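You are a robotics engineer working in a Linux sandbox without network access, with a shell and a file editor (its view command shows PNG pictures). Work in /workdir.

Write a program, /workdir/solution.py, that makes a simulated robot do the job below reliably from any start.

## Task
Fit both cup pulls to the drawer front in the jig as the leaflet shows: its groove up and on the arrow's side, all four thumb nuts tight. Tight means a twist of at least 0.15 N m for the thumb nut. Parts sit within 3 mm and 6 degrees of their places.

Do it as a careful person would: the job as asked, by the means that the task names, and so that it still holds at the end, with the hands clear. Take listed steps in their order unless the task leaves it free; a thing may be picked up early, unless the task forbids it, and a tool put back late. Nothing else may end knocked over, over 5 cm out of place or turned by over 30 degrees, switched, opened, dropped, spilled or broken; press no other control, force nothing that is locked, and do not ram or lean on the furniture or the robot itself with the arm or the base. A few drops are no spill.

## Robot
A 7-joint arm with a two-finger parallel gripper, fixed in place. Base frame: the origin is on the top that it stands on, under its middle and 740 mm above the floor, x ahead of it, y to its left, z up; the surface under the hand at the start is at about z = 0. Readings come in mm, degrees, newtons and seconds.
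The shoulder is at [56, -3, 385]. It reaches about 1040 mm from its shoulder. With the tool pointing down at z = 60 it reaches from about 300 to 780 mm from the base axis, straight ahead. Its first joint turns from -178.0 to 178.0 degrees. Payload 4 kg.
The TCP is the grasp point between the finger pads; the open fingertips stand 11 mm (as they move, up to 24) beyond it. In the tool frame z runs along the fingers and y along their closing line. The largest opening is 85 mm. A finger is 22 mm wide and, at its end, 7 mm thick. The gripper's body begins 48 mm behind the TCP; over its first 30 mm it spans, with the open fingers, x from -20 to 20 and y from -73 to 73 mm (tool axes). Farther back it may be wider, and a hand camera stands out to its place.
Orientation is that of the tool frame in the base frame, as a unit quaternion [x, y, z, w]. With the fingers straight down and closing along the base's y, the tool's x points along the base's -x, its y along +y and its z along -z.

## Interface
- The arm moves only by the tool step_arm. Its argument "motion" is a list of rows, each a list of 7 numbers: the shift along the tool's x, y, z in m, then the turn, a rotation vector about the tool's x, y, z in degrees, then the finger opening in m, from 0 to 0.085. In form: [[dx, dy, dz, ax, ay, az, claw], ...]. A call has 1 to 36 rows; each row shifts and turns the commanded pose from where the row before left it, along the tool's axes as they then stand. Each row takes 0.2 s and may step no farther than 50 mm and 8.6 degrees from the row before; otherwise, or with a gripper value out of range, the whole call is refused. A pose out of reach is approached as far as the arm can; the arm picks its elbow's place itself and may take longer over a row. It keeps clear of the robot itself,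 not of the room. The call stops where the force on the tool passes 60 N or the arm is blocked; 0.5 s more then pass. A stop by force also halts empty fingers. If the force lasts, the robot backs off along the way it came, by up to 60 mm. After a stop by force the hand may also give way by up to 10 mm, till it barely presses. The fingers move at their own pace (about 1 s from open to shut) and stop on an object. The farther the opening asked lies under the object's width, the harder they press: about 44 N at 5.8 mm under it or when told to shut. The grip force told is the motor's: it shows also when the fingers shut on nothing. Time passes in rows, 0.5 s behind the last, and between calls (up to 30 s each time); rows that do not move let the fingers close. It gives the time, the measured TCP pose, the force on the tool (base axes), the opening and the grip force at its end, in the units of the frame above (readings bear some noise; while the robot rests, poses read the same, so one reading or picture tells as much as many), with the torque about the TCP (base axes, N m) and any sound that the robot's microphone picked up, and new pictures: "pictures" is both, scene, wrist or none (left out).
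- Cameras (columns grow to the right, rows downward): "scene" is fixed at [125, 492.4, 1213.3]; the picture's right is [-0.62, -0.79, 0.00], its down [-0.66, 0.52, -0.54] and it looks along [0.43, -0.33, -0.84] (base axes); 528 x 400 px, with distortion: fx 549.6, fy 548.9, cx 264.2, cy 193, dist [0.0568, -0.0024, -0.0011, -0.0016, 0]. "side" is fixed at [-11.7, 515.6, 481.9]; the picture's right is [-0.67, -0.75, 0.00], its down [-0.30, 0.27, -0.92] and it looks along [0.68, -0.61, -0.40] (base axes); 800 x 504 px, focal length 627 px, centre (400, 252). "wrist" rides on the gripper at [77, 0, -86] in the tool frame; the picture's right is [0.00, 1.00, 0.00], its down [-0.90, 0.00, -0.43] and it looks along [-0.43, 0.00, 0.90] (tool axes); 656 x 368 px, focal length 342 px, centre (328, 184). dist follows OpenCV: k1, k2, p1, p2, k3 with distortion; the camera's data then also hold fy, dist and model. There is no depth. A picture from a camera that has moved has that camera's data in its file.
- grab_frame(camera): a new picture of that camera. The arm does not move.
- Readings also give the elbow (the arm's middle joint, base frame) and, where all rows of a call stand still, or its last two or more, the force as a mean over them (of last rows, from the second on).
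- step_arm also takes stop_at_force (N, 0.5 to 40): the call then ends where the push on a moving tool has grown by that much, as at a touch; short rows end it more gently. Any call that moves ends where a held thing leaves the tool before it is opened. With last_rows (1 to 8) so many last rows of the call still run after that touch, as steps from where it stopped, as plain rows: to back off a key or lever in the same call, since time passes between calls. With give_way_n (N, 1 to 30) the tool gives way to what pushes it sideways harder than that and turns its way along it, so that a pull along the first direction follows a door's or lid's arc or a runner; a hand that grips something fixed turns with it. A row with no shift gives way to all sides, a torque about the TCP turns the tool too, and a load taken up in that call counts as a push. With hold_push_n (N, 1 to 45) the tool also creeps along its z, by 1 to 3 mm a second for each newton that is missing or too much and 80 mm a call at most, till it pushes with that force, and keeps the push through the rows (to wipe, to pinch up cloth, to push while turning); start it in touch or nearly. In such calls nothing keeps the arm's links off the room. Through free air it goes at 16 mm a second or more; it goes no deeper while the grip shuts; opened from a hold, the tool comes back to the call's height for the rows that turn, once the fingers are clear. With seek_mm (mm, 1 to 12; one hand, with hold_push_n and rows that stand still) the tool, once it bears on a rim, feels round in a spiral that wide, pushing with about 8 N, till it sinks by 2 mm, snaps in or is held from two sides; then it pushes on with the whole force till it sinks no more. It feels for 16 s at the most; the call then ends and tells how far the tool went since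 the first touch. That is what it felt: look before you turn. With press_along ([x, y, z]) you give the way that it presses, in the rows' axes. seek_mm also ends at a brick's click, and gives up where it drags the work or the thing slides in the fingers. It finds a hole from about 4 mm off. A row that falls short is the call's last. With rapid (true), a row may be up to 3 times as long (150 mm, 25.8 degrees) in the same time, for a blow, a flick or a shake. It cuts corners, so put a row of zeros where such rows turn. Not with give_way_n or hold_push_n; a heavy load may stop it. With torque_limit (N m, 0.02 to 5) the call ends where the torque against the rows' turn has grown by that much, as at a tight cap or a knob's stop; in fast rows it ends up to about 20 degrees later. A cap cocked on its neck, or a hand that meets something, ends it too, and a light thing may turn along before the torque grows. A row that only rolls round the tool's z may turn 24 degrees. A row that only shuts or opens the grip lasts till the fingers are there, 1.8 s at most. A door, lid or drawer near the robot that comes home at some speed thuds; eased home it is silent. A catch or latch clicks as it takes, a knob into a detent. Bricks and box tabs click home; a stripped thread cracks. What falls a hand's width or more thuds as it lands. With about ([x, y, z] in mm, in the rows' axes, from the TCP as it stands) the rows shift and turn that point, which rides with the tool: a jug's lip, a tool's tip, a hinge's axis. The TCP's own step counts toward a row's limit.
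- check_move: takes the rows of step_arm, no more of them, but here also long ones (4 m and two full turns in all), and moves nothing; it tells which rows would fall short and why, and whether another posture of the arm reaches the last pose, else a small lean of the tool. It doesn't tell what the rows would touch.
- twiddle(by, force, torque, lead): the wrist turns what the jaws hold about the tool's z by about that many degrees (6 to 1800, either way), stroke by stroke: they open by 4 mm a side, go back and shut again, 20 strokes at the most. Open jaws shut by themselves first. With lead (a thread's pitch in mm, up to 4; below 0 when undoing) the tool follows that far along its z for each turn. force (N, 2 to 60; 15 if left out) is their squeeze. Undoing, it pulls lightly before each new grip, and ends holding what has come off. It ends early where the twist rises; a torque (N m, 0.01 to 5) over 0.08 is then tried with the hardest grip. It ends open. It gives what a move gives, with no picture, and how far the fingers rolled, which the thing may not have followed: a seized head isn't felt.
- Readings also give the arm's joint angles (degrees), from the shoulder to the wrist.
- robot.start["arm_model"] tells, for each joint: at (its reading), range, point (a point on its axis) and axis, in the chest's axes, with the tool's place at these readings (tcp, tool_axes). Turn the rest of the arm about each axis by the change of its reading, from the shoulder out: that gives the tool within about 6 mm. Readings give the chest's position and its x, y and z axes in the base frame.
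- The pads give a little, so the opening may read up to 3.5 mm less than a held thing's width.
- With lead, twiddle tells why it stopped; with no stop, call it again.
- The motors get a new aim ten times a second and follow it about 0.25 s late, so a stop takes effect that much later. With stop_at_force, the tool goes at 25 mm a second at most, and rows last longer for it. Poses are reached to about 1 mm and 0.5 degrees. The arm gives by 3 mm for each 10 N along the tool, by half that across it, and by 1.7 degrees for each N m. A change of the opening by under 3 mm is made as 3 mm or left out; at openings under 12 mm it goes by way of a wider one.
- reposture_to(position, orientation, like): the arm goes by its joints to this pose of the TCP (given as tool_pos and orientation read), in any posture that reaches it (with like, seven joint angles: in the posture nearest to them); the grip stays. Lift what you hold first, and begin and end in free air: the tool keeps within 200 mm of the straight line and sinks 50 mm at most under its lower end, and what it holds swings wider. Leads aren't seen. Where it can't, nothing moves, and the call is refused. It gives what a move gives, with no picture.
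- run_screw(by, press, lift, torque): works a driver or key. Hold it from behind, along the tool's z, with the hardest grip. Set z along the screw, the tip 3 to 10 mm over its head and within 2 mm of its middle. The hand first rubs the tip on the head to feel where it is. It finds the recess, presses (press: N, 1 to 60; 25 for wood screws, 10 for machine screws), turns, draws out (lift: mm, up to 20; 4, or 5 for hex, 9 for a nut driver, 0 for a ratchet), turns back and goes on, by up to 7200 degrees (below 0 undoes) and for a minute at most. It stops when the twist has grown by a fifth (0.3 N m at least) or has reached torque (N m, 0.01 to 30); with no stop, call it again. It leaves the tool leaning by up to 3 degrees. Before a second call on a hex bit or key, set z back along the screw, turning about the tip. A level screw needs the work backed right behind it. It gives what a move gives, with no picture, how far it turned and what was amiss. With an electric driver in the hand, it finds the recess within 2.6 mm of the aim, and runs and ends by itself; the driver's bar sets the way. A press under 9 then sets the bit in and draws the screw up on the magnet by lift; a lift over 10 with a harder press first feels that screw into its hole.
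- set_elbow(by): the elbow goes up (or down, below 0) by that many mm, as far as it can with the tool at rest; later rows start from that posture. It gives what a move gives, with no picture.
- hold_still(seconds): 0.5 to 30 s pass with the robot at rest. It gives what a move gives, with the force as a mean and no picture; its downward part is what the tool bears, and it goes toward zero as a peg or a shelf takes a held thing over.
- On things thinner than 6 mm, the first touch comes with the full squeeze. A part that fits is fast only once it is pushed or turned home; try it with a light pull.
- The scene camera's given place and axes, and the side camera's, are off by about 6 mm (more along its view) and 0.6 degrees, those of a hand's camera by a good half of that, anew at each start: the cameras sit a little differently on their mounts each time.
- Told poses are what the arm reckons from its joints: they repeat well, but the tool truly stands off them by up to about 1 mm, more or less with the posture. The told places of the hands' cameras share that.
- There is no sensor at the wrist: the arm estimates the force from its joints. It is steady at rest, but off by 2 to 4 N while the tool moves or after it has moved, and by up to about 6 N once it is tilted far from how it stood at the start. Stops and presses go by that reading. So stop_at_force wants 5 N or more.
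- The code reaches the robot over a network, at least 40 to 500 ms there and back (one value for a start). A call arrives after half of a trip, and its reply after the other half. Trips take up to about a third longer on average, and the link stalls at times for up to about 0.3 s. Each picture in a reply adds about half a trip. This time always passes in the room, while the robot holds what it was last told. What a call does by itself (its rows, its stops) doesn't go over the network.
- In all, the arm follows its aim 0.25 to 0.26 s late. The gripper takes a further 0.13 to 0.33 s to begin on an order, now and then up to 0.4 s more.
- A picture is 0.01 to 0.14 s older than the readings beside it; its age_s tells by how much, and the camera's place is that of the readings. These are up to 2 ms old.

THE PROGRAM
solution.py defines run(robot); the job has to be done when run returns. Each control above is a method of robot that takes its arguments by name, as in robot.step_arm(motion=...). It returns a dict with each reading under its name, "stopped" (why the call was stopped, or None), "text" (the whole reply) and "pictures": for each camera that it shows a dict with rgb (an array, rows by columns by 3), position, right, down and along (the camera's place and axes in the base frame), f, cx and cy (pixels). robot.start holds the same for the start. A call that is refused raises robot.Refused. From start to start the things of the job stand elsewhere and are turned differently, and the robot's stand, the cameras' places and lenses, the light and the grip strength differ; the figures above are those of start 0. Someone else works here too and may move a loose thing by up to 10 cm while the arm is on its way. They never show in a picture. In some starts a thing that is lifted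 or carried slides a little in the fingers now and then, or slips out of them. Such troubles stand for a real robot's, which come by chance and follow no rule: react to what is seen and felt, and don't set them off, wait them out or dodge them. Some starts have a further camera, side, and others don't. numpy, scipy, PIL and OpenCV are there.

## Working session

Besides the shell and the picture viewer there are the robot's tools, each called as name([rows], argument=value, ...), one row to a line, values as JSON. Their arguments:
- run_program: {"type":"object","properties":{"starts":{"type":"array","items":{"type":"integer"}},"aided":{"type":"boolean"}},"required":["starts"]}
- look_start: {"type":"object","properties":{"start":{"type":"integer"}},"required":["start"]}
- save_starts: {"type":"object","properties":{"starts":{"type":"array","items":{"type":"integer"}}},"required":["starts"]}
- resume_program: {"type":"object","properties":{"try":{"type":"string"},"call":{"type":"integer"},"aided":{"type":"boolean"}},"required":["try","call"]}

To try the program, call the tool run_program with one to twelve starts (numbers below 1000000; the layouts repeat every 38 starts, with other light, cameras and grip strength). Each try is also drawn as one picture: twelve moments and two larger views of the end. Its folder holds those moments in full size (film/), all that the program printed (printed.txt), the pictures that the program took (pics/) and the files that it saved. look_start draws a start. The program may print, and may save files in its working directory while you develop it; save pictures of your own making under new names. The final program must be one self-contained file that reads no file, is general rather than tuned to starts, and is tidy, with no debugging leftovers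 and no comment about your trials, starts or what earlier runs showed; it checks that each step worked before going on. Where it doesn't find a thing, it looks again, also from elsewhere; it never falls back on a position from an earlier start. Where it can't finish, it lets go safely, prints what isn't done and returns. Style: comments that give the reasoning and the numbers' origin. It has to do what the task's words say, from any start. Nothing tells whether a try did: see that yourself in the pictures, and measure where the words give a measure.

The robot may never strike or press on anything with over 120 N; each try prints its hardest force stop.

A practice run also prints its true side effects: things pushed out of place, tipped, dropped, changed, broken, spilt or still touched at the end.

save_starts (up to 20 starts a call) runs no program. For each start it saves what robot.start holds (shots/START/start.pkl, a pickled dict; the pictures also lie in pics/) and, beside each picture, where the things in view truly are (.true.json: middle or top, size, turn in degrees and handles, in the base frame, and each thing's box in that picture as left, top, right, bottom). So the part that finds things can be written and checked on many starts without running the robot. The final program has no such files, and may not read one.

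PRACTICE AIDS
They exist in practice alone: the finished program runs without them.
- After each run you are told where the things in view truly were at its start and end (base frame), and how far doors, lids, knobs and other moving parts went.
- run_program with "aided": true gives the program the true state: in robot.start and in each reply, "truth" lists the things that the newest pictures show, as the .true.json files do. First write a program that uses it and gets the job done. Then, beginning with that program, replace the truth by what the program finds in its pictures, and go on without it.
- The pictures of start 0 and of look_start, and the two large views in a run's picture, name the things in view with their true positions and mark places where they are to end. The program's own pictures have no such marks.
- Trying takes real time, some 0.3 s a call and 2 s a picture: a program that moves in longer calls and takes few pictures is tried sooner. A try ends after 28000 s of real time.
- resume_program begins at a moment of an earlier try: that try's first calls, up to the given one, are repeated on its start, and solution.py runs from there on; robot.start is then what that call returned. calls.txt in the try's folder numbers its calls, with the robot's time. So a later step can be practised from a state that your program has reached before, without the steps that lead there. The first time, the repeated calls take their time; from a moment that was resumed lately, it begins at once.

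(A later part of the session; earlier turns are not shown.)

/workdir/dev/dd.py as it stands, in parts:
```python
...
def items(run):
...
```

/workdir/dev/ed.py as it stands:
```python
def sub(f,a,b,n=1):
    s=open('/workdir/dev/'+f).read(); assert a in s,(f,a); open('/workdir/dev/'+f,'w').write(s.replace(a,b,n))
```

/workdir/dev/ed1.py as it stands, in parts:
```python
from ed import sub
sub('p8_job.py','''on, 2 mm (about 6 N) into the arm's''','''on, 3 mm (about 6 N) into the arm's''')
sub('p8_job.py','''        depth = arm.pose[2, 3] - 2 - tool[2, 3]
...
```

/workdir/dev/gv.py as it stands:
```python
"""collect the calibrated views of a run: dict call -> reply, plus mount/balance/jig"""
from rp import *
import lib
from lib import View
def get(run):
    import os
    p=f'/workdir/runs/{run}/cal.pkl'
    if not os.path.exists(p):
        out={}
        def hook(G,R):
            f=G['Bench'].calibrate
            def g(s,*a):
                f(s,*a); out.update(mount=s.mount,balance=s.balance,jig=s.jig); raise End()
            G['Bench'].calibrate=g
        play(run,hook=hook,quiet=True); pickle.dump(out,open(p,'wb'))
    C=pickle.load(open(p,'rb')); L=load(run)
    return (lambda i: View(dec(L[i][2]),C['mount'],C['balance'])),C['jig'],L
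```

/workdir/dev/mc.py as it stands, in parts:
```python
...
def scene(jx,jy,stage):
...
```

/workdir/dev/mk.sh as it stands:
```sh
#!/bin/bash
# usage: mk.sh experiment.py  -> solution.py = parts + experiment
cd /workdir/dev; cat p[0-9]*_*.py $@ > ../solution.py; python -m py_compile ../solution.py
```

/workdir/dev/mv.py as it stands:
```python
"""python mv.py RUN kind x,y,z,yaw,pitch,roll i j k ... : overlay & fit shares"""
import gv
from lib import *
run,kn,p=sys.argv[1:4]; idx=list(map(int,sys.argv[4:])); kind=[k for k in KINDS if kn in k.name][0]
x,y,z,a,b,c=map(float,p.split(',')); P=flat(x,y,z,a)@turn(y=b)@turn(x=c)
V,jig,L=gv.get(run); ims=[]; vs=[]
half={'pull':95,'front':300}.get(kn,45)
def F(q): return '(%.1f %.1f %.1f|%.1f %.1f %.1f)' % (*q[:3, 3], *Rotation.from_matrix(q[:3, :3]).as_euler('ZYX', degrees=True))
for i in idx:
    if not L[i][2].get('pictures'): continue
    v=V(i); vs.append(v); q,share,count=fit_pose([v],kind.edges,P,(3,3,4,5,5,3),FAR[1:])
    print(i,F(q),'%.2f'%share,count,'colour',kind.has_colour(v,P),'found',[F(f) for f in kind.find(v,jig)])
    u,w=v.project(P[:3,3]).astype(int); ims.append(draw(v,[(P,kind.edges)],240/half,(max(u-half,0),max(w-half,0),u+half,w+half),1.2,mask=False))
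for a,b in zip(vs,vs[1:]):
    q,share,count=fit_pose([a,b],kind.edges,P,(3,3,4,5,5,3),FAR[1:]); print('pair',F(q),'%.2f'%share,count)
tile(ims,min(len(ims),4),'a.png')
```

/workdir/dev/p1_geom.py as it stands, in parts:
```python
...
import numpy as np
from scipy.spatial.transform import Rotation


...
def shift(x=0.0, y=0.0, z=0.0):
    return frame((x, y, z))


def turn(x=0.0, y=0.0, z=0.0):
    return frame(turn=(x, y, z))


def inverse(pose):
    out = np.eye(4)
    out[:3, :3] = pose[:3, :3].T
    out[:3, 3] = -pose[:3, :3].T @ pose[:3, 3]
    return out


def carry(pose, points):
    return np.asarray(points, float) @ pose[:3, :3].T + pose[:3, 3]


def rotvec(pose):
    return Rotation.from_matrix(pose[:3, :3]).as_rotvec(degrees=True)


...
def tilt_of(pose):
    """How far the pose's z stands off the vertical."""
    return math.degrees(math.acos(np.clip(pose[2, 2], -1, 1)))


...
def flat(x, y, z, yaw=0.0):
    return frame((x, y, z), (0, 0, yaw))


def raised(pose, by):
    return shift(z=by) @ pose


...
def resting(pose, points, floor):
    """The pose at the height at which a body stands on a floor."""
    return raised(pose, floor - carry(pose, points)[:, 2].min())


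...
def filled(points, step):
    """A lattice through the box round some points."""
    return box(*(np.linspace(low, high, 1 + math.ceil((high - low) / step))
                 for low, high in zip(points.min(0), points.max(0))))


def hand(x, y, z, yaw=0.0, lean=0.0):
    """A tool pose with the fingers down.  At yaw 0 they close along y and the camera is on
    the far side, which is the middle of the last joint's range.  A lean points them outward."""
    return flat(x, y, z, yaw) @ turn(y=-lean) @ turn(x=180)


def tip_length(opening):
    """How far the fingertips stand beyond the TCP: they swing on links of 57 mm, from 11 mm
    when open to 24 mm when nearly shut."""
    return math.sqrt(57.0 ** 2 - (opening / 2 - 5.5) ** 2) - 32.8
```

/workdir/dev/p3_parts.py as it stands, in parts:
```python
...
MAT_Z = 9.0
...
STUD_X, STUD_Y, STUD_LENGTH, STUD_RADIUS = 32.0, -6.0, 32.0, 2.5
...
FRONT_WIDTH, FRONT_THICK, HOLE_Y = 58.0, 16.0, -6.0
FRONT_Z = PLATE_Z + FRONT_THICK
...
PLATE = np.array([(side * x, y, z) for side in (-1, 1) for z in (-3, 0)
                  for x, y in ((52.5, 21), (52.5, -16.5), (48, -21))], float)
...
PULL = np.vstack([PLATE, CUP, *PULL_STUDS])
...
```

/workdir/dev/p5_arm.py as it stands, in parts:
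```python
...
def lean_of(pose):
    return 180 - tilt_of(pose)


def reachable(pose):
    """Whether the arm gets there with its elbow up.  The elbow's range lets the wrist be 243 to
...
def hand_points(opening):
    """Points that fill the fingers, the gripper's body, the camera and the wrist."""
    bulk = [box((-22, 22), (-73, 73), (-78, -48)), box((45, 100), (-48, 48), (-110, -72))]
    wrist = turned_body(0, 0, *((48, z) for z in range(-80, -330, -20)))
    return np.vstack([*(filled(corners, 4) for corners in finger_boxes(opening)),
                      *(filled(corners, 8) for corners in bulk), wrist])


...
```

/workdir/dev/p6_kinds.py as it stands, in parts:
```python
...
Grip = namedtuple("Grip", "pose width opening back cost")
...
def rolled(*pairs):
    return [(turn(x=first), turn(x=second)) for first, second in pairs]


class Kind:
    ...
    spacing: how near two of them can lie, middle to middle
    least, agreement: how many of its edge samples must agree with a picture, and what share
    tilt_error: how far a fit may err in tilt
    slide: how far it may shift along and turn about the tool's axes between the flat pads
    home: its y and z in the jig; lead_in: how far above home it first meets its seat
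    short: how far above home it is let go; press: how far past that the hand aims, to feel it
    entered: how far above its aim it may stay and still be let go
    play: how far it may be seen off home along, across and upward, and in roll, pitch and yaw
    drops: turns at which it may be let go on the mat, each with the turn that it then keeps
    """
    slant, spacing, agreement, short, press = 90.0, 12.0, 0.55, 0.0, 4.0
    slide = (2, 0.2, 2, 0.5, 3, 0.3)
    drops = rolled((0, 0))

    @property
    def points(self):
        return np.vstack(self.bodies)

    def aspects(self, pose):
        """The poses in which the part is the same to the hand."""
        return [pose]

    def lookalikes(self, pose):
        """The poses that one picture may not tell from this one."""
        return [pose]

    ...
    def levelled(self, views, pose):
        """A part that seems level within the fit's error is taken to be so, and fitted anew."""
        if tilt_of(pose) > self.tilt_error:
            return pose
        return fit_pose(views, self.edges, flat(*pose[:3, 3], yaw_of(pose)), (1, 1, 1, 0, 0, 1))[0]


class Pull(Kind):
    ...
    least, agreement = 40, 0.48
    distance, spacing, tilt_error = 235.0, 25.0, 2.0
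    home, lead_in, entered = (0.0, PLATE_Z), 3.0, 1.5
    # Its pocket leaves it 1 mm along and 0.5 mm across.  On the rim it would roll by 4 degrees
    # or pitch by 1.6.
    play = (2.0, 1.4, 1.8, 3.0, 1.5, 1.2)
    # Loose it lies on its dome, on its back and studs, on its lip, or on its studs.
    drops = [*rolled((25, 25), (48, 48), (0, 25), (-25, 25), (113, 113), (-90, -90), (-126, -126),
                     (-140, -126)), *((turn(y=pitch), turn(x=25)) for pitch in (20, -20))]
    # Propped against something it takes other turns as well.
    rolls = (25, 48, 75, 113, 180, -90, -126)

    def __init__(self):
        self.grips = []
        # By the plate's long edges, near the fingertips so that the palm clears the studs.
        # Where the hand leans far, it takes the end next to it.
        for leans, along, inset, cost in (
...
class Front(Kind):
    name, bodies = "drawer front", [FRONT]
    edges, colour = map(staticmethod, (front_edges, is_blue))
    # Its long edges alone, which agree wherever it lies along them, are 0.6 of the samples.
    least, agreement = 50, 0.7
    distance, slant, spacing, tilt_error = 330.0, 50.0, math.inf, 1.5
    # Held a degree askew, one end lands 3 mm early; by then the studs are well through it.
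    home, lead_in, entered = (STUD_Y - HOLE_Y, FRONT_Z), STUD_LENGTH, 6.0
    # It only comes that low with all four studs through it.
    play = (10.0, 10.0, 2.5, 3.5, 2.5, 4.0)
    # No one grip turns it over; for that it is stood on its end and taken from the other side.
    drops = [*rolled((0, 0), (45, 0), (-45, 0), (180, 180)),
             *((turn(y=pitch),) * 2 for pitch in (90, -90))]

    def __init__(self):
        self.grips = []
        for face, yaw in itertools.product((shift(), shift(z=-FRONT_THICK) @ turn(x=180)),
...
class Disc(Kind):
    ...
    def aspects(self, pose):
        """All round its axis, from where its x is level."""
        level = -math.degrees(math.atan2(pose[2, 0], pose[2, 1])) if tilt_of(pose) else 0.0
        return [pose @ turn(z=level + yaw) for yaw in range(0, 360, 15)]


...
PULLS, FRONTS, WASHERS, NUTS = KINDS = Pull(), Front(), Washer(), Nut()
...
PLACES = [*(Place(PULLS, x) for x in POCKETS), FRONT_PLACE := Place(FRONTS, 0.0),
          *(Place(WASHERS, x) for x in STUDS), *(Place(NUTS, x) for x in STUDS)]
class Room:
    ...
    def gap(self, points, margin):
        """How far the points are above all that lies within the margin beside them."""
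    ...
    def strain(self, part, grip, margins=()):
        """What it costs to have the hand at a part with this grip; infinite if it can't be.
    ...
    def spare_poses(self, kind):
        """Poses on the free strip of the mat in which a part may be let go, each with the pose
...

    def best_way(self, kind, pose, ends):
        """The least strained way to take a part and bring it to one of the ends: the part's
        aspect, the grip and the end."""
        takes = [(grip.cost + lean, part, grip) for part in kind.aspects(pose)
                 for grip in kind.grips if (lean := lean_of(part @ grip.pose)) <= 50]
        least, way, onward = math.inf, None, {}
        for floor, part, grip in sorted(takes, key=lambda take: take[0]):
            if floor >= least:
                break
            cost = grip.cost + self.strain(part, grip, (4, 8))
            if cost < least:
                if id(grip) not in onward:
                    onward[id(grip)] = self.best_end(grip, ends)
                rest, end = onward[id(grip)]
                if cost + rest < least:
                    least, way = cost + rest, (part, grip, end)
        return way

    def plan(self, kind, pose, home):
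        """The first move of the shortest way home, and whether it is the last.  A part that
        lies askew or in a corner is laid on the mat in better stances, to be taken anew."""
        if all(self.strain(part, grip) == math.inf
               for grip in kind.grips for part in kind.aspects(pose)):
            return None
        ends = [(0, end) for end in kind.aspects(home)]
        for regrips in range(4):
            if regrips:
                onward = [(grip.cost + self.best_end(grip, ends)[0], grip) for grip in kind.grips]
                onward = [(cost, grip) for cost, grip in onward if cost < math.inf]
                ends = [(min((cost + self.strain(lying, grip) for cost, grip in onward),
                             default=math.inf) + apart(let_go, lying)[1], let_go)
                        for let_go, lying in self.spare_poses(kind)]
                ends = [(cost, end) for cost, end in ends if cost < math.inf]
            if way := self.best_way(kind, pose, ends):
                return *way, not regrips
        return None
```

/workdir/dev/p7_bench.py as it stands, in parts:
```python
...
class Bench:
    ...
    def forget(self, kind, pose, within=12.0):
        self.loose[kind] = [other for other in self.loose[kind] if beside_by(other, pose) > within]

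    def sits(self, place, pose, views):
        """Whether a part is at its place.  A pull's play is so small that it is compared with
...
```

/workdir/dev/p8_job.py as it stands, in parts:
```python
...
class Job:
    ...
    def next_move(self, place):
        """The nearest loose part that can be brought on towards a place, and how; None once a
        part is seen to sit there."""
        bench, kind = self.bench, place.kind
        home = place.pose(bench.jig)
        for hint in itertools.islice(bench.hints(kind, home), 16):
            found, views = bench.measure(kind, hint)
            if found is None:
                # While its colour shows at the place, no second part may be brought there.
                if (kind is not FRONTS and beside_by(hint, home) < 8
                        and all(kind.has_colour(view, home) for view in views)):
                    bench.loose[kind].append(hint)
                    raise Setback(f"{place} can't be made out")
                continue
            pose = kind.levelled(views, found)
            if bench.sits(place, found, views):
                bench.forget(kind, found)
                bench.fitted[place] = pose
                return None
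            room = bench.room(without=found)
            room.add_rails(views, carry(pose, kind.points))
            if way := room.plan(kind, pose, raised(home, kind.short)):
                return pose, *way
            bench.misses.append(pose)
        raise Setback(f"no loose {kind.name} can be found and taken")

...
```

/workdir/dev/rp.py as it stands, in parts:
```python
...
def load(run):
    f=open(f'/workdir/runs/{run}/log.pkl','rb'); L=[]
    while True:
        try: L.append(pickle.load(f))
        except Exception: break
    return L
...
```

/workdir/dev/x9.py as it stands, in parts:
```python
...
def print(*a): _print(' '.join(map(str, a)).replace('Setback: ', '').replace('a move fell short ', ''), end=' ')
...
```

```bash
cd /workdir/dev; cat mc.py | head -30; cat > d1.py <<'E'
from mc import *
jig,room=scene(650,-90,1)
for z in (28.2,26.2):
  pose=flat(871.2,-87.5,z,-14.7)@turn(y=1.3)@turn(x=51)
  ok=[(g.width,g.cost,round(lean_of(pose@g.pose)),round(room.strain(pose,g))) for g in PULLS.grips if room.strain(pose,g)<math.inf]
  print(z,ok)
  R=[]
  for g in PULLS.grips:
    t=pose@g.pose
    if lean_of(t)<70 and reachable(t):
        way=[t@shift(z=-g.back*s) for s in (0,.3,.6,1)]
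        pts=np.vstack([carry(t,hand_points(g.width)),*(carry(p,hand_points(g.opening)) for p in way)])
        R.append((round(room.gap(pts,0),1),g.width,g.cost,round(lean_of(t)),reachable(way[-1]),reachable(raised(t,70))))
  print(sorted(R,reverse=True)[:14])
E
python d1.py; python mv.py 038_start84 pull 871.2,-87.5,26.2,-14.7,1.3,51 49 50 54 55
```

```text
"""planner coverage: python mc.py kind n seed"""
from lib import *
import time,sys,pickle
def scene(jx,jy,stage):
    jig=flat(jx,jy,0); room=Room(jig)
    for y in (-50,65): room.add(jig@shift(265,y,REST_Z),CRADLE)
    for x in (-100,100): room.add(jig@shift(x,-103,19),[box((-10,10),(-25,25),(0,))])
    for x in (-235,-295):
        for y in (-15,-70):
            for s in (-1,1): room.add(jig@shift(x+s*6,y,RAIL_Z),[box((-2,2),(-14,14),(0,))])
    if stage<=2: room.add(jig@shift(0,-103,35),[FRONT]) if stage<2 else None
    if stage==0: room.add(jig@shift(265,65,REST_Z),PULLS.bodies)
    for p in PLACES[:stage]: room.add(p.pose(jig),p.kind.bodies)
    return jig,room
if __name__=='__main__':
    rng=np.random.default_rng(int(sys.argv[3])); res=[]
    while len(res)<int(sys.argv[2]):
        jx,jy=rng.choice([600,650]),rng.choice([-90,-40,10,60])
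        if sys.argv[1]=='pull':
            kind,stage=PULLS,rng.integers(2); roll=rng.choice(kind.rolls); at=rng.uniform((60,-130),(300,130)); yaw=rng.normal(0,35)+180*(rng.random()<.1)
        else:
            kind,stage=NUTS,rng.integers(7,11); roll=rng.choice([0,90,90,180]); at=rng.uniform((-300,-130),(180,150)); yaw=rng.uniform(0,360)
        jig,room=scene(jx,jy,stage)
        pose=resting(jig@flat(*at,0,yaw)@turn(x=roll),kind.points,MAT_Z)
        if room.gap(carry(pose,np.vstack([kind.points,filled(PLATE,4)]) if kind is PULLS else kind.points),0)<-0.5: continue
        if kind is NUTS and room.gap(carry(pose,kind.points),12)>-1 and rng.random()<.7: continue
        t=time.time(); w=room.plan(kind,pose,raised(PLACES[stage].pose(jig),kind.short)); res.append(w is not None)
        print(jx,jy,at.round(),'yaw %.0f roll %d %.1fs'%(wrap(yaw),roll,time.time()-t),'NONE' if w is None else 'last' if w[3] else 'park w%d tilt %.0f'%(w[1].width,tilt_of(w[2])),flush=True)
    print(np.mean(res))
28.2 [(3, 160, 47, 107)]
[(np.float64(-0.3), 3, 160, 47, True, True), (np.float64(-3.4), 5.0, 150, 25, True, True), (np.float64(-3.4), 5.0, 150, 25, True, True), (np.float64(-3.8), 3, 160, 56, True, True), (np.float64(-4.1), 5.0, 150, 35, True, True), (np.float64(-4.1), 5.0, 150, 35, True, True), (np.float64(-6.0), 5.0, 150, 28, True, True), (np.float64(-6.0), 5.0, 150, 28, True, True), (np.float64(-9.9), 5.0, 150, 22, True, True), (np.float64(-9.9), 5.0, 150, 22, True, True), (np.float64(-10.3), 5.0, 150, 25, True, True), (np.float64(-10.3), 5.0, 150, 25, True, True), (np.float64(-10.4), 5.0, 150, 43, True, True), (np.float64(-10.4), 5.0, 150, 43, True, True)]
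26.2 []
[(np.float64(-2.3), 3, 160, 47, True, True), (np.float64(-5.4), 5.0, 150, 25, True, True), (np.float64(-5.4), 5.0, 150, 25, True, True), (np.float64(-5.8), 3, 160, 56, True, True), (np.float64(-6.1), 5.0, 150, 35, True, True), (np.float64(-6.1), 5.0, 150, 35, True, True), (np.float64(-8.0), 5.0, 150, 28, True, True), (np.float64(-8.0), 5.0, 150, 28, True, True), (np.float64(-11.9), 5.0, 150, 22, True, True), (np.float64(-11.9), 5.0, 150, 22, True, True), (np.float64(-12.3), 5.0, 150, 25, True, True), (np.float64(-12.3), 5.0, 150, 25, True, True), (np.float64(-12.4), 5.0, 150, 43, True, True), (np.float64(-12.4), 5.0, 150, 43, True, True)]
49 (870.0 -88.7 24.7|-15.3 1.5 52.3) 0.53 134 colour True found ['(870.0 -88.7 24.7|-15.4 1.6 52.2)']
50 (872.7 -86.5 29.8|-14.8 0.7 51.0) 0.54 135 colour True found ['(872.6 -87.0 29.3|-14.1 -0.3 50.2)']
54 (870.1 -87.7 28.9|-16.4 -2.7 53.5) 0.53 134 colour True found ['(870.3 -87.0 29.1|-17.3 -1.9 51.5)', '(724.4 -88.6 52.2|0.5 1.4 1.3)']
55 (870.4 -87.7 25.6|-15.3 1.0 50.6) 0.51 128 colour True found ['(870.1 -88.7 24.5|-15.3 1.1 52.3)', '(724.3 -90.0 53.9|0.6 -0.0 2.3)']
pair (872.3 -88.0 27.7|-14.3 0.4 51.5) 0.41 208
pair (872.4 -87.4 28.7|-15.6 1.5 50.0) 0.51 241
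pair (870.9 -87.4 26.5|-14.6 1.2 51.3) 0.54 271
```

View /workdir/v/a.png

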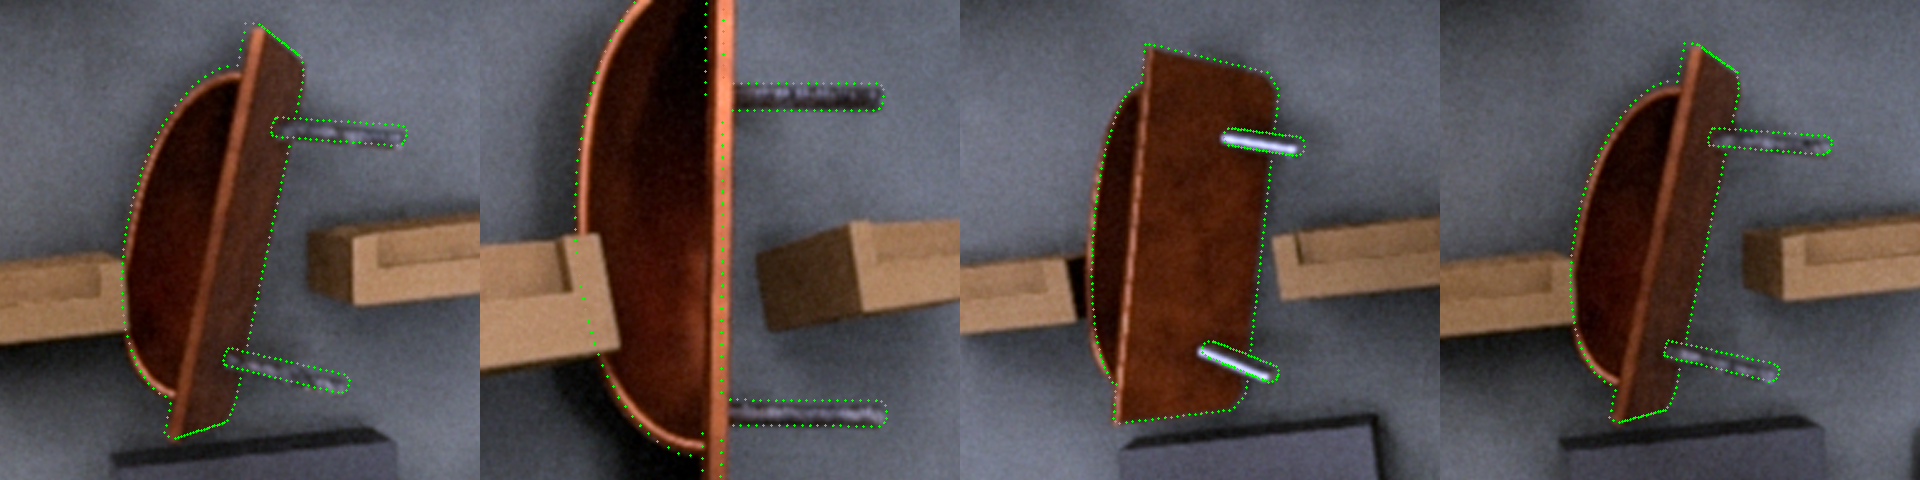

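```bash
cd /workdir/dev; cat > mc4.py <<'E'
"""collect no-plan pull cases into hard.pkl"""
from mc import *
P=[(92,-63,36.9,-6,5,43),(76,-59,34.8,1,1,62),(78,-61,44.9,-5,-1,18),(31,-67,33.4,-2,0,47),(80,-47,39,5,-5,81),(80,-59,32.3,-3,0,69),(77,-43,40.4,-5,8,78),(44,-79,38.6,0,-2,-168),(76,-59,36.6,-1,0,-8),(60,-59,32.3,-3,0,80),
(254,-73,35.0,-16,24,16),(205,-102,27.1,-10,2,113),(256,36,34.2,-14,20,16),(165,-63,43.4,2,-3,14),(244,-94,34.0,-52,21,13),(173,-79,34.9,-50,4,-6),(177,34,31.4,-68,0,10),(249,35,41.5,-18,34,4),(181,14,38.1,-4,28,9),(189,-2,34.7,2,19,19),(91,70,26,-2,-1,-132),(60,66,26,-2,-1,-90),(60,58,27,0,0,113),(221,2,26.3,-14.7,1.3,51),(248,-58,40,-13.6,33.3,4.3)]
rng=np.random.default_rng(int(sys.argv[1])); cases=[]
for k,(x,y,z,a,b,c) in enumerate(P):
    for n in range(4):
        jx,jy=rng.choice([600,650]),rng.choice([-90,-40,10,60]); stage=n%2
        if stage==0 and y>0 and x>150: stage=1
        pose=flat(jx,jy,0)@flat(x+(rng.uniform(-60,20) if k<10 else 0),y+rng.normal(0,.5),z+rng.normal(0,.7),a)@turn(y=b)@turn(x=c+rng.normal(0,1.5))
        cases.append(('seen%d'%k,jx,jy,stage,pose))
while len(cases)<220:
    jx,jy=rng.choice([600,650]),rng.choice([-90,-40,10,60]); stage=rng.integers(2)
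    roll=rng.choice((25,25,48,48,51,113,-90,-126)); at=rng.uniform((60,-130),(290,110)); yaw=rng.normal(0,30)
    jig,room=scene(jx,jy,stage)
    pose=resting(jig@flat(*at,0,yaw)@turn(x=roll),PULL,MAT_Z)
    if room.gap(carry(pose,np.vstack([PULL,filled(PLATE,4)])),0)<-0.5: continue
    if room.gap(carry(pose,PULL),10)>-3 and rng.random()<.7: continue
    cases.append(('rand',jx,jy,stage,pose))
hard=[]; t=time.time()
for c in cases:
    jig,room=scene(*c[1:4])
    if room.plan(PULLS,c[4],PLACES[c[3]].pose(jig)) is None:
        hard.append(c); q=inverse(jig)@c[4]
        print(c[:4],q[:3,3].round(),Rotation.from_matrix(q[:3,:3]).as_euler('ZYX',degrees=True).round(),'take' if all(room.strain(c[4],g)==math.inf for g in PULLS.grips) else 'onward',flush=True)
pickle.dump(hard,open('hard%s.pkl'%sys.argv[1],'wb')); print(len(hard),len(cases),time.time()-t)
E
export OMP_NUM_THREADS=1; (python mc4.py 1 > /tmp/o1 & python mc4.py 2 > /tmp/o2; wait); cat /tmp/o1 /tmp/o2 | sed 's/np.int64//g'
```

```text
Still running in the background as job /tmp/bash_jobs.1000/8a83554b7291 (pid 12171).
```

```bash
cat /tmp/o1 /tmp/o2 | sed 's/np.int64//g'
```

```text
('seen4', (650), (-90), 1) [ 71. -47.  38.] [ 5. -5. 81.] take
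('seen5', (650), (10), 1) [ 36. -60.  34.] [-3.  0. 69.] take
('seen7', (600), (-40), 0) [  1. -79.  39.] [   0.   -2. -167.] take
('seen7', (650), (-40), 1) [ 46. -79.  39.] [   0.   -2. -170.] take
('seen7', (600), (-40), 0) [  8. -80.  38.] [   0.   -2. -169.] take
('seen7', (650), (-90), 1) [ 51. -79.  37.] [   0.   -2. -168.] take
('seen9', (600), (-90), 1) [ 45. -59.  33.] [-3.  0. 78.] take
('seen23', (650), (-90), 1) [221.   1.  25.] [-15.   1.  52.] take
('seen23', (600), (-40), 1) [221.   2.  26.] [-15.   1.  52.] take
('rand', (600), (60), (0)) [ 208. -129.   26.] [  -8.    0. -126.] take
('rand', (650), (10), (1)) [237. -10.  29.] [-19.   0.  51.] take
('rand', (650), (10), (1)) [ 259. -119.   29.] [ 57.  -0. 113.] take
('rand', (600), (60), (0)) [266.  -8.  30.] [ 38.   0. -90.] take
('rand', (650), (-40), (1)) [252. -23.  30.] [-51.   0. -90.] take
('rand', (650), (60), (1)) [273. 109.  29.] [ 51.   0. 113.] take
('rand', (650), (-40), (1)) [254.   6.  29.] [-5.  0. 51.] take
('rand', (600), (60), (1)) [ 228. -115.   26.] [  11.    0. -126.] take
('rand', (650), (60), (0)) [ 276. -124.   26.] [ -43.    0. -126.] take
('rand', (650), (60), (1)) [ 231. -103.   26.] [   3.    0. -126.] take
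('rand', (650), (-90), (0)) [223. -97.  26.] [  20.    0. -126.] take
20 220 864.5044276714325
('seen4', (600), (-90), 1) [ 86. -47.  40.] [ 5. -5. 80.] take
('seen5', (650), (-90), 1) [ 65. -59.  34.] [-3.  0. 67.] take
('seen7', (600), (-90), 0) [  5. -79.  39.] [   0.   -2. -170.] take
('seen7', (600), (60), 1) [ 60. -78.  38.] [   0.   -2. -166.] take
('seen7', (600), (10), 0) [ -9. -79.  38.] [   0.   -2. -168.] take
('seen7', (600), (10), 1) [ 55. -79.  39.] [   0.   -2. -168.] take
('seen9', (650), (10), 1) [ 73. -59.  33.] [-3.  0. 77.] take
('seen23', (650), (-40), 1) [221.   2.  24.] [-15.   1.  52.] take
('seen23', (650), (-40), 1) [221.   2.  26.] [-15.   1.  51.] take
('seen23', (650), (-40), 1) [221.   2.  26.] [-15.   1.  50.] take
('rand', (600), (60), (1)) [ 209. -116.   26.] [   8.    0. -126.] take
('rand', (600), (-90), (0)) [238. -98.  29.] [ 32.   0. 113.] take
('rand', (650), (60), (1)) [257.  -5.  26.] [ -40.    0. -126.] take
('rand', (650), (10), (0)) [183. 104.  29.] [ 63.  -0. 113.] take
('rand', (650), (60), (0)) [247.  -9.  28.] [-22.   0.  48.] take
('rand', (600), (-90), (1)) [ 241. -125.   26.] [ -37.    0. -126.] take
('rand', (650), (10), (0)) [67. 99. 26.] [ -49.    0. -126.] take
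('rand', (650), (60), (1)) [262.  24.  30.] [ -1.   0. -90.] take
('rand', (600), (10), (0)) [101.  92.  26.] [ -45.    0. -126.] take
('rand', (650), (-90), (1)) [251. -10.  29.] [-8.  0. 51.] take
20 220 910.1320188045502
```

```bash
cd /workdir/dev; cat > d2.py <<'E'
from mc import *
hard=pickle.load(open('hard1.pkl','rb'))+pickle.load(open('hard2.pkl','rb'))
def ok(room,pose,g,lim):
    t=pose@g.pose
    if lean_of(t)>lim or not reachable(t): return False
    if room.gap(carry(t,hand_points(g.opening)),0)<-1.5: return False
    way=[t@shift(z=-g.back*s) for s in (.3,.6,1)]
    if not reachable(way[-1]) or not reachable(raised(t,70)): return False
    return room.gap(np.vstack([carry(t,hand_points(g.width)),*(carry(p,hand_points(g.opening)) for p in way)]),0)>=-1.5
def about_tip(g,T):
    k=shift(z=tip_length(g.width)-4); return g._replace(pose=g.pose@k@T@inverse(k))
V={'lean60':(lambda g:[g],60),'narrow':(lambda g:[g._replace(opening=g.width+6)],50),
 'shallow':(lambda g:[g._replace(pose=g.pose@shift(z=-4))],50),'aside':(lambda g:[g._replace(pose=g.pose@shift(x=a)) for a in (-7,7)],50),
 'tilt':(lambda g:[about_tip(g,turn(x=a)) for a in (-15,15)],50),
 'all':(lambda g:[about_tip(g._replace(pose=g.pose@shift(s,0,-d),opening=g.width+7),turn(x=a)) for a in (-15,0,15) for s in (-7,0,7) for d in (0,4)],55)}
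part=int(sys.argv[1])
for c in hard[part::2]:
    jig,room=scene(*c[1:4]); q=inverse(jig)@c[4]; out=[]
    G=[g for g in PULLS.grips if lean_of(c[4]@g.pose)<72]
    for k,(f,lim) in V.items():
        w=Counter(round(h.width) for g in G for h in f(g) if ok(room,c[4],h,lim))
        if w: out.append(k+str(dict(w)).replace(' ',''))
    print(c[0],c[1],q[:2,3].round(),Rotation.from_matrix(q[:3,:3]).as_euler('ZYX',degrees=True).round(),*out,flush=True)
E
export OMP_NUM_THREADS=1; time (python d2.py 0 > /tmp/o1 & python d2.py 1 > /tmp/o2; wait); cat /tmp/o1 /tmp/o2 | sort
```

```text
rand 600 [ 208. -129.] [  -8.    0. -126.] all{5:2}
rand 600 [ 209. -116.] [   8.    0. -126.] all{5:2}
rand 600 [ 228. -115.] [  11.    0. -126.] aside{5:1,3:1} tilt{3:3} all{5:2,3:17}
rand 600 [ 241. -125.] [ -37.    0. -126.]
rand 600 [101.  92.] [ -45.    0. -126.] lean60{3:2} tilt{3:6} all{3:36}
rand 600 [238. -98.] [ 32.   0. 113.] tilt{25:10,3:1} all{25:54,3:6}
rand 600 [266.  -8.] [ 38.   0. -90.] shallow{69:4,5:2,3:2} aside{69:4,5:6} tilt{5:2} all{69:12,5:58,3:14}
rand 650 [ 231. -103.] [   3.    0. -126.] tilt{3:3} all{3:14}
rand 650 [ 259. -119.] [ 57.  -0. 113.]
rand 650 [ 276. -124.] [ -43.    0. -126.]
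rand 650 [183. 104.] [ 63.  -0. 113.] tilt{25:5,3:3} all{25:39,3:17}
rand 650 [223. -97.] [  20.    0. -126.] all{3:16}
rand 650 [237. -10.] [-19.   0.  51.] lean60{3:1} tilt{5:5,3:2} all{69:18,5:52,3:11}
rand 650 [247.  -9.] [-22.   0.  48.] aside{5:8} tilt{69:19,5:3} all{69:119,5:52,3:2}
rand 650 [251. -10.] [-8.  0. 51.] lean60{3:1} narrow{3:1} shallow{3:1} aside{3:1} tilt{3:2} all{5:6,25:4,3:18}
rand 650 [252. -23.] [-51.   0. -90.] aside{3:4} tilt{3:2} all{3:24}
rand 650 [254.   6.] [-5.  0. 51.] aside{5:4,3:1} all{5:26,25:4,3:15}
rand 650 [257.  -5.] [ -40.    0. -126.]
rand 650 [262.  24.] [ -1.   0. -90.] shallow{3:2} tilt{3:2} all{3:20}
rand 650 [273. 109.] [ 51.   0. 113.] tilt{25:2} all{25:12,3:3}
rand 650 [67. 99.] [ -49.    0. -126.] tilt{3:6} all{3:30}
seen23 600 [221.   2.] [-15.   1.  52.] narrow{5:12} shallow{5:2,3:1} aside{5:6,3:2} tilt{5:13} all{69:50,5:224,25:3,3:15}
seen23 650 [221.   1.] [-15.   1.  52.] narrow{5:2} aside{3:1} tilt{5:1} all{5:23,3:10}
seen23 650 [221.   2.] [-15.   1.  50.] narrow{5:2} aside{3:1} tilt{5:3} all{69:2,5:48,3:6}
seen23 650 [221.   2.] [-15.   1.  51.] narrow{5:2} aside{3:1} tilt{5:3} all{69:2,5:54,3:7}
seen23 650 [221.   2.] [-15.   1.  52.] aside{3:1} tilt{5:1} all{5:23,3:7}
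seen4 600 [ 86. -47.] [ 5. -5. 80.] shallow{69:10,5:4} aside{69:34,5:12} tilt{69:8,3:1} all{69:237,5:87,25:5,3:25}
seen4 650 [ 71. -47.] [ 5. -5. 81.] shallow{5:2,3:3} aside{69:26,5:8,3:2} tilt{3:4} all{69:106,5:50,3:40}
seen5 650 [ 36. -60.] [-3.  0. 69.] shallow{69:8} all{69:38,3:25}
seen5 650 [ 65. -59.] [-3.  0. 67.] shallow{69:16} aside{3:1} tilt{3:1} all{69:58,3:22}
seen7 600 [  1. -79.] [   0.   -2. -167.] shallow{42:1} tilt{42:1} all{42:9}
seen7 600 [  5. -79.] [   0.   -2. -170.] shallow{42:1} tilt{42:1} all{42:9}
seen7 600 [  8. -80.] [   0.   -2. -169.] shallow{42:1} tilt{42:1} all{42:9}
seen7 600 [ -9. -79.] [   0.   -2. -168.] shallow{42:1} tilt{42:1} all{42:9}
seen7 600 [ 55. -79.] [   0.   -2. -168.] shallow{42:1} all{42:3}
seen7 600 [ 60. -78.] [   0.   -2. -166.] shallow{42:1} all{42:6}
seen7 650 [ 46. -79.] [   0.   -2. -170.] shallow{42:1} all{42:3}
seen7 650 [ 51. -79.] [   0.   -2. -168.] shallow{42:1} all{42:3}
seen9 600 [ 45. -59.] [-3.  0. 78.] narrow{3:4} aside{3:1} tilt{3:5} all{3:55}
seen9 650 [ 73. -59.] [-3.  0. 77.] narrow{3:3} tilt{3:5} all{3:40}
real	0m11.408s
user	0m20.144s
sys	0m0.190s
```

```bash
cd /workdir; for r in 038_start45 038_start71 037_start73 037_start74 037_start78; do echo == $r; grep -B1 -A4 "isn't seen" runs/$r/trace.txt | cut -c1-100; done; cd dev; cat > /tmp/e.py <<'E'
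from ed import sub
sub('p6_kinds.py','''    # Held a degree askew, one end lands 3 mm early; by then the studs are well through it.
    home, lead_in, entered = (STUD_Y - HOLE_Y, FRONT_Z), STUD_LENGTH, 6.0
''','''    # Over halfway down it is on all four studs, and if it has slid in the fingers it is home.
    home, lead_in, entered = (STUD_Y - HOLE_Y, FRONT_Z), STUD_LENGTH, 14.0
''')
sub('p1_geom.py','''from scipy.spatial.transform import Rotation
''','''from scipy.spatial import ConvexHull
from scipy.spatial.transform import Rotation
''')
sub('p1_geom.py','''def hand(x, y, z, yaw''','''def skin(body, step):
    """The points of a lattice that lie in a convex body, within a step of its surface."""
    points, planes = filled(body, step), ConvexHull(body).equations
    outside = (points @ planes[:, :3].T + planes[:, 3]).max(1)
    return points[(outside > -step) & (outside < 0.01)]


def hand(x, y, z, yaw''')
sub('p6_kinds.py','''    drops: turns at which it may be let go on the mat, each with the turn that it then keeps
    """
''','''    drops: turns at which it may be let go on the mat, each with the turn that it then keeps
    makeshifts: grips that are only good for getting it out of a corner
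    """
''')
sub('p6_kinds.py','''    drops = rolled((0, 0))

''','''    drops, makeshifts = rolled((0, 0)), []

''')
sub('p6_kinds.py','''    def lookalikes(self, pose):
        """Its plate, which''','''    @functools.cached_property
    def makeshifts(self):
        """Its grips slid, tipped and opened no more than needed, wherever the widest place between
        the pads still lies 2 mm inside their rims and the rest of the hand clears the pull."""
        points, grips = np.vstack([skin(body, 2) for body in self.bodies]), []
        for grip, aside, short, tipped in itertools.product(self.grips, (0, -7, 7), (0, 3),
                                                            (0, -10, 10, -20, 20)):
            tips = grip.pose @ shift(aside, 0, tip_length(grip.width) - short) @ turn(x=tipped)
            x, y, z = carry(inverse(tips), points).T
            swept = (np.abs(x) < 12) & (z < 0.5) & (np.abs(y) < grip.opening / 2 + 17)
            firm = y[swept & (np.abs(x) < 9) & (z < -2)]
            if len(firm) and np.ptp(firm) > np.ptp(y[swept]) - 1.5 and z.min() > -42:
                width = max(round(np.ptp(y[swept])), grip.width)
                pose = tips @ shift(0, (firm.min() + firm.max()) / 2, -tip_length(width))
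                if width < grip.width + 5:
                    grips.append(Grip(pose, width, width + 7, grip.back, grip.cost + 2 * abs(aside)
                                      + 5 * short + abs(tipped)))
        return grips

    def lookalikes(self, pose):
        """Its plate, which''')
sub('p6_kinds.py','''    def best_way(self, kind, pose, ends):
        """The least strained way to take a part and bring it to one of the ends: the part's
        aspect, the grip and the end."""
        takes = [(grip.cost + lean, part, grip) for part in kind.aspects(pose)
                 for grip in kind.grips if (lean := lean_of(part @ grip.pose)) <= 50]
''','''    def best_way(self, aspects, grips, ends):
        """The least strained way to take a part and bring it to one of the ends: the part's
        aspect, the grip and the end."""
        takes = [(grip.cost + lean, part, grip) for part in aspects
                 for grip in grips if (lean := lean_of(part @ grip.pose)) <= 50]
''')
sub('p6_kinds.py','''        if all(self.strain(part, grip) == math.inf
               for grip in kind.grips for part in kind.aspects(pose)):
            return None
        ends =''','''        aspects, grips = kind.aspects(pose), kind.grips
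        cornered = all(self.strain(part, grip) == math.inf for grip in grips for part in aspects)
        if cornered:
            grips = [grip for grip in kind.makeshifts if self.strain(pose, grip) < math.inf]
            if not grips:
                return None
        ends =''')
sub('p6_kinds.py','''            if way := self.best_way(kind, pose, ends):
''','''            if (regrips or not cornered) and (way := self.best_way(aspects, grips, ends)):
''')
E
PYTHONPATH=.:$PYTHONPATH python /tmp/e.py; cat > d3.py <<'E'
from mc import *
hard=pickle.load(open('hard1.pkl','rb'))+pickle.load(open('hard2.pkl','rb'))
t=time.time(); print(len(PULLS.grips),len(PULLS.makeshifts),time.time()-t,Counter(g.width for g in PULLS.makeshifts))
for c in hard[int(sys.argv[1])::2]:
    jig,room=scene(*c[1:4]); q=inverse(jig)@c[4]; t=time.time()
    n=Counter(g.width for g in PULLS.makeshifts if room.strain(c[4],g)<math.inf)
    w=room.plan(PULLS,c[4],PLACES[c[3]].pose(jig))
    print(c[0],c[1],q[:2,3].round(),Rotation.from_matrix(q[:3,:3]).as_euler('ZYX',degrees=True).round(),sum(n.values()),w and ('w',w[1].width,'cost',w[1].cost,'tilt',round(tilt_of(w[2]))),'%.0fs'%(time.time()-t),flush=True)
E
export OMP_NUM_THREADS=1; time (python d3.py 0 > /tmp/o1 & python d3.py 1 > /tmp/o2; wait); cat /tmp/o1 /tmp/o2 | sort -u
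```

```text
== 038_start45
#137 measure nut (365.2 14.8 22.0|179.7 -0.5 0.4) 
#138 SETBACK the thumb nut isn't seen where it was
#141 jig (600.3 -40.3 0.2|-0.0 0.0 -0.0)
#143 measure nut (365.5 74.6 22.3|0.1 0.7 -1.0) 
#147  took lean 0 roll -2 w 21.1 cost 0
#150  seat (-0.7 0.2 -0.0|0.0 -0.0 0.0)
== 038_start71
#274  sits True (-0.7 0.1 0.6|-0.1 -1.7 1.9)
#275 SETBACK the thumb nut isn't seen where it was
#278 jig (600.3 -40.2 0.2|-0.1 -0.0 -0.0)
#280 measure nut (556.3 -45.3 86.3|-0.5 5.5 -2.9) 
#280  sits True (-1.0 0.9 -0.4|-0.5 5.5 -2.9)
#283  twiddle 2.0 the twist at the wrist rose to the torque asked for
== 037_start73
#268 measure nut (305.8 124.7 21.9|59.8 1.5 1.0) 
#269 SETBACK the thumb nut isn't seen where it was
#272 jig (600.3 8.7 0.4|0.1 -0.0 -0.0)
#276 measure nut None hint (305.8 124.7 21.9|59.8 1.5 1.0)
#278 measure nut (268.5 37.9 21.9|149.9 -0.1 -0.6) 
#282  took lean 10 roll -5 w 21.3 cost 10
== 037_start74
#240 measure nut (305.5 75.3 22.4|149.0 -1.4 1.4) 
#241 SETBACK the thumb nut isn't seen where it was
#244 jig (601.8 -41.2 1.1|0.7 0.0 -0.0)
#248 measure nut None hint (305.5 75.3 22.4|149.0 -1.4 1.4)
#250 measure nut (350.2 34.7 22.3|0.2 0.3 0.4) 
#254  took lean 0 roll 5 w 21.6 cost 0
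== 037_start78
#274 measure nut (472.3 -31.6 21.8|29.8 -0.8 -0.5) 
#275 SETBACK the thumb nut isn't seen where it was
#278 jig (649.8 -39.5 -0.3|-0.1 0.0 0.0)
#280 measure nut (472.4 -31.7 21.9|-0.6 0.8 1.7) 
#284  took lean 0 roll -4 w 22.1 cost 0
#287  seat (0.5 0.4 0.0|0.1 -0.0 -0.0)
820 11588 3.2525124549865723 Counter({5.0: 4604, 69: 3490, 7: 584, 8: 444, 6: 420, 42: 408, 25: 388, 4: 308, 3: 212, 26: 164, 46: 110, 27: 106, 9: 96, 45: 78, 28: 74, 43: 50, 29: 40, 44: 12})
820 11588 3.2857136726379395 Counter({5.0: 4604, 69: 3490, 7: 584, 8: 444, 6: 420, 42: 408, 25: 388, 4: 308, 3: 212, 26: 164, 46: 110, 27: 106, 9: 96, 45: 78, 28: 74, 43: 50, 29: 40, 44: 12})
rand 600 [ 208. -129.] [  -8.    0. -126.] 5 ('w', 5.0, 'cost', 189, 'tilt', 90) 10s
rand 600 [ 209. -116.] [   8.    0. -126.] 3 ('w', 5.0, 'cost', 164, 'tilt', 90) 12s
rand 600 [ 228. -115.] [  11.    0. -126.] 33 ('w', 5, 'cost', 170, 'tilt', 90) 12s
rand 600 [ 241. -125.] [ -37.    0. -126.] 0 None 0s
rand 600 [101.  92.] [ -45.    0. -126.] 46 ('w', 5, 'cost', 170, 'tilt', 90) 11s
rand 600 [238. -98.] [ 32.   0. 113.] 15 ('w', 28, 'cost', 79, 'tilt', 113) 44s
rand 600 [266.  -8.] [ 38.   0. -90.] 18 ('w', 69, 'cost', 77, 'tilt', 25) 13s
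rand 650 [ 231. -103.] [   3.    0. -126.] 16 ('w', 5, 'cost', 170, 'tilt', 90) 11s
rand 650 [ 259. -119.] [ 57.  -0. 113.] 0 None 0s
rand 650 [ 276. -124.] [ -43.    0. -126.] 3 ('w', 5, 'cost', 194, 'tilt', 90) 8s
rand 650 [183. 104.] [ 63.  -0. 113.] 13 ('w', 28, 'cost', 79, 'tilt', 113) 35s
rand 650 [223. -97.] [  20.    0. -126.] 28 ('w', 5, 'cost', 184, 'tilt', 90) 38s
rand 650 [237. -10.] [-19.   0.  51.] 49 ('w', 5, 'cost', 160, 'tilt', 25) 12s
rand 650 [247.  -9.] [-22.   0.  48.] 79 ('w', 69, 'cost', 94, 'tilt', 25) 11s
rand 650 [251. -10.] [-8.  0. 51.] 17 ('w', 26, 'cost', 109, 'tilt', 25) 10s
rand 650 [252. -23.] [-51.   0. -90.] 32 ('w', 5, 'cost', 184, 'tilt', 90) 11s
rand 650 [254.   6.] [-5.  0. 51.] 24 ('w', 26, 'cost', 109, 'tilt', 25) 11s
rand 650 [257.  -5.] [ -40.    0. -126.] 0 None 0s
rand 650 [262.  24.] [ -1.   0. -90.] 19 ('w', 3, 'cost', 175, 'tilt', 90) 9s
rand 650 [273. 109.] [ 51.   0. 113.] 0 None 0s
rand 650 [67. 99.] [ -49.    0. -126.] 40 ('w', 6, 'cost', 180, 'tilt', 90) 9s
seen23 600 [221.   2.] [-15.   1.  52.] 366 ('w', 69, 'cost', 65, 'tilt', 25) 17s
seen23 650 [221.   1.] [-15.   1.  52.] 25 ('w', 8, 'cost', 170, 'tilt', 25) 11s
seen23 650 [221.   2.] [-15.   1.  50.] 72 ('w', 8, 'cost', 170, 'tilt', 25) 13s
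seen23 650 [221.   2.] [-15.   1.  51.] 72 ('w', 8, 'cost', 170, 'tilt', 25) 13s
seen23 650 [221.   2.] [-15.   1.  52.] 50 ('w', 8, 'cost', 170, 'tilt', 25) 13s
seen4 600 [ 86. -47.] [ 5. -5. 80.] 103 ('w', 69, 'cost', 75, 'tilt', 48) 17s
seen4 650 [ 71. -47.] [ 5. -5. 81.] 28 ('w', 7, 'cost', 195, 'tilt', 25) 13s
seen5 650 [ 36. -60.] [-3.  0. 69.] 14 ('w', 69, 'cost', 91, 'tilt', 25) 14s
seen5 650 [ 65. -59.] [-3.  0. 67.] 21 ('w', 69, 'cost', 77, 'tilt', 25) 15s
seen7 600 [  1. -79.] [   0.   -2. -167.] 12 None 72s
seen7 600 [  5. -79.] [   0.   -2. -170.] 12 None 78s
seen7 600 [  8. -80.] [   0.   -2. -169.] 12 None 70s
seen7 600 [ -9. -79.] [   0.   -2. -168.] 12 None 76s
seen7 600 [ 55. -79.] [   0.   -2. -168.] 6 None 74s
seen7 600 [ 60. -78.] [   0.   -2. -166.] 6 None 73s
seen7 650 [ 46. -79.] [   0.   -2. -170.] 6 None 66s
seen7 650 [ 51. -79.] [   0.   -2. -168.] 6 None 64s
seen9 600 [ 45. -59.] [-3.  0. 78.] 22 ('w', 7, 'cost', 195, 'tilt', 25) 14s
seen9 650 [ 73. -59.] [-3.  0. 77.] 19 ('w', 7, 'cost', 195, 'tilt', 25) 13s
real	8m44.281s
user	16m27.263s
sys	0m0.323s
```

```bash
cd /workdir/dev; cat > /tmp/e.py <<'E'
from ed import sub
sub('p6_kinds.py','''        """A part that seems level within the fit's error is taken to be so, and fitted anew."""
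        if tilt_of(pose) > self.tilt_error:
            return pose
''','''        """Fits a part anew that is taken to be level, which tells its place more finely."""
''')
sub('p8_job.py','''            pose = kind.levelled(views, found)
            if bench.sits(place, found, views):
                bench.forget(kind, found)
                bench.fitted[place] = pose
                return None
''','''            if bench.sits(place, found, views):
                bench.forget(kind, found)
                bench.fitted[place] = kind.levelled(views, found)
                return None
            pose = kind.levelled(views, found) if tilt_of(found) < kind.tilt_error else found
''')
sub('p6_kinds.py','''                     (-140, -126)), *((turn(y=pitch), turn(x=25)) for pitch in (20, -20))]''','''                     (-140, -126), (-170, -126)),
             *((turn(y=pitch), turn(x=25)) for pitch in (20, -20))]''')
E
PYTHONPATH=.:$PYTHONPATH python /tmp/e.py; cat > d4.py <<'E'
from mc import *
jig,room=scene(600,-40,0)
c=jig@flat(8,-80,38)@turn(y=-2)@turn(x=-169)
G=[g for g in PULLS.makeshifts if room.strain(c,g)<math.inf]
for let_go,lying in PULLS.drops:
    S=[(a,b) for a,b in room.spare_poses(PULLS) if abs(a[2,1]-let_go[2,1])+abs(a[2,2]-let_go[2,2])+abs(a[2,0]-let_go[2,0])<.01]
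    print(rotvec(let_go).round(),rotvec(lying).round(),len(S),'put',sum(any(room.strain(a,g)<math.inf for g in G) for a,b in S),'take',Counter((g.width) for a,b in S[:8] for g in PULLS.grips if room.strain(b,g)<math.inf))
t=time.time(); w=room.plan(PULLS,c,PLACES[0].pose(jig)); print(w and tilt_of(w[2]),time.time()-t)
E
python d4.py
```

```text
[25.  0.  0.] [25.  0.  0.] 6 put 0 take Counter({69: 883, 5.0: 608, 42: 34})
[48.  0.  0.] [48.  0.  0.] 6 put 0 take Counter({69: 826, 5.0: 482, 3: 18, 25: 16})
[0. 0. 0.] [25.  0.  0.] 6 put 0 take Counter({69: 883, 5.0: 608, 42: 34})
[-25.   0.   0.] [25.  0.  0.] 6 put 0 take Counter({69: 883, 5.0: 608, 42: 34})
[113.   0.   0.] [113.   0.   0.] 6 put 0 take Counter({25: 81, 69: 49, 3: 30})
[-90.   0.   0.] [-90.   0.   0.] 6 put 0 take Counter({69: 431, 5.0: 181, 3: 30})
[-126.   -0.   -0.] [-126.   -0.   -0.] 6 put 0 take Counter({69: 32, 3: 19})
[-140.   -0.   -0.] [-126.   -0.   -0.] 6 put 0 take Counter({69: 32, 3: 19})
[-170.   -0.   -0.] [-126.   -0.   -0.] 6 put 3 take Counter({69: 32, 3: 19})
[ 0. 20.  0.] [25.  0.  0.] 6 put 0 take Counter({69: 883, 5.0: 608, 42: 34})
[  0. -20.   0.] [25.  0.  0.] 6 put 0 take Counter({69: 883, 5.0: 608, 42: 34})
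170.0000000000001 38.30083894729614
```

```bash
cd /workdir/dev; cat x12.py x9.py x13.py; sed -n 38,46p ../runs/038_start84/calls.txt; ./mk.sh x12.py xl.py
```

```text
TRIES = 3
def _steps(self):
    for place in PLACES[:3]:
        if place not in self.bench.fitted: yield self.fit_part, place
Job.steps_left = _steps
def _fj(self):
    view = next(self.overlook())
    t = [t for t in self.arm.reply['truth'] if 'jig' in t['name']][0]
    self.jig = flat(*t['centre'][:2], 0); return view
Bench.find_jig = _fj

import random as _random
_run9 = run
class _Dropper:
    """dev only: emulates slips at a random way along the carry"""
    def __init__(self, robot, kinds, most):
        self._r = robot; self.start = robot.start; self.Refused = robot.Refused
        self.rnd = _random.Random(int(sum(robot.start['pictures']['wrist']['rgb'][::7, ::7, 0].ravel().astype(int))) + SALT)
        self.left = None; self.job = None; self.count = Counter(); self.kinds = kinds; self.most = most
    def __getattr__(self, name): return getattr(self._r, name)
    def step_arm(self, motion, **kw):
        held = self.job.bench.held
        if not held: self.left = None
        elif self.left is None:
            n = len(self.job.bench.fitted); self.left = 1e9
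            if self.rnd.random() < self.kinds[held.kind.name] and self.count[n] < self.most:
                self.left = self.rnd.uniform(*SPAN); self.n = n
        if held and 'stop_at_force' not in kw and 'hold_push_n' not in kw:
            for k, row in enumerate(motion):
                self.left -= 1000 * np.linalg.norm(row[:3])
                if self.left < 0 and np.linalg.norm(row[:3]) > 0.008:
                    self.count[self.n] += 1; self.left = 1e9
                    rows = [list(r) for r in motion[:k + 2]]
                    for r in rows[max(k - 1, 0):]: r[6] = min((held.grip.width + 14) / 1000, 0.085)
                    self._r.step_arm(motion=rows, pictures='none')
                    r = dict(self._r.step_arm(motion=[[0.0] * 7] * 2, pictures='none'))
                    r['stopped'] = 'DROP ' + held.kind.name[-4:]
                    return r
        return self._r.step_arm(motion=motion, **kw)
SALT = 0; SPAN = (30, 260)
DROPS = {'pull': 0.7, 'drawer front': 0.7, 'washer': 0.0, 'thumb nut': 0.8}
def _no_twist(self, place): self.tight.add(place)
Job.tighten = _no_twist
_init = Job.__init__
def _init9(self, robot):
    _init(self, robot); robot.job = self
Job.__init__ = _init9
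_print = print
def print(*a): _print(' '.join(map(str, a)).replace('Setback: ', '').replace('a move fell short ', ''), end=' ')
def run(robot): _run9(_Dropper(robot, DROPS, 1))

DROPS.update({'pull': 1.0, 'drawer front': 0.0}); SPAN = (20, 400); TRIES = 4; SALT = 1
def _steps(self):
    for place in PLACES[:2]:
        if place not in self.bench.fitted: yield self.fit_part, place
Job.steps_left = _steps
38 144.2 s step_arm
39 145.5 s step_arm
40 147.5 s step_arm
41 148.8 s step_arm
42 152.7 s step_arm
43 156.5 s step_arm
44 159.1 s step_arm
45 164.0 s step_arm
46 169.3 s step_arm
```

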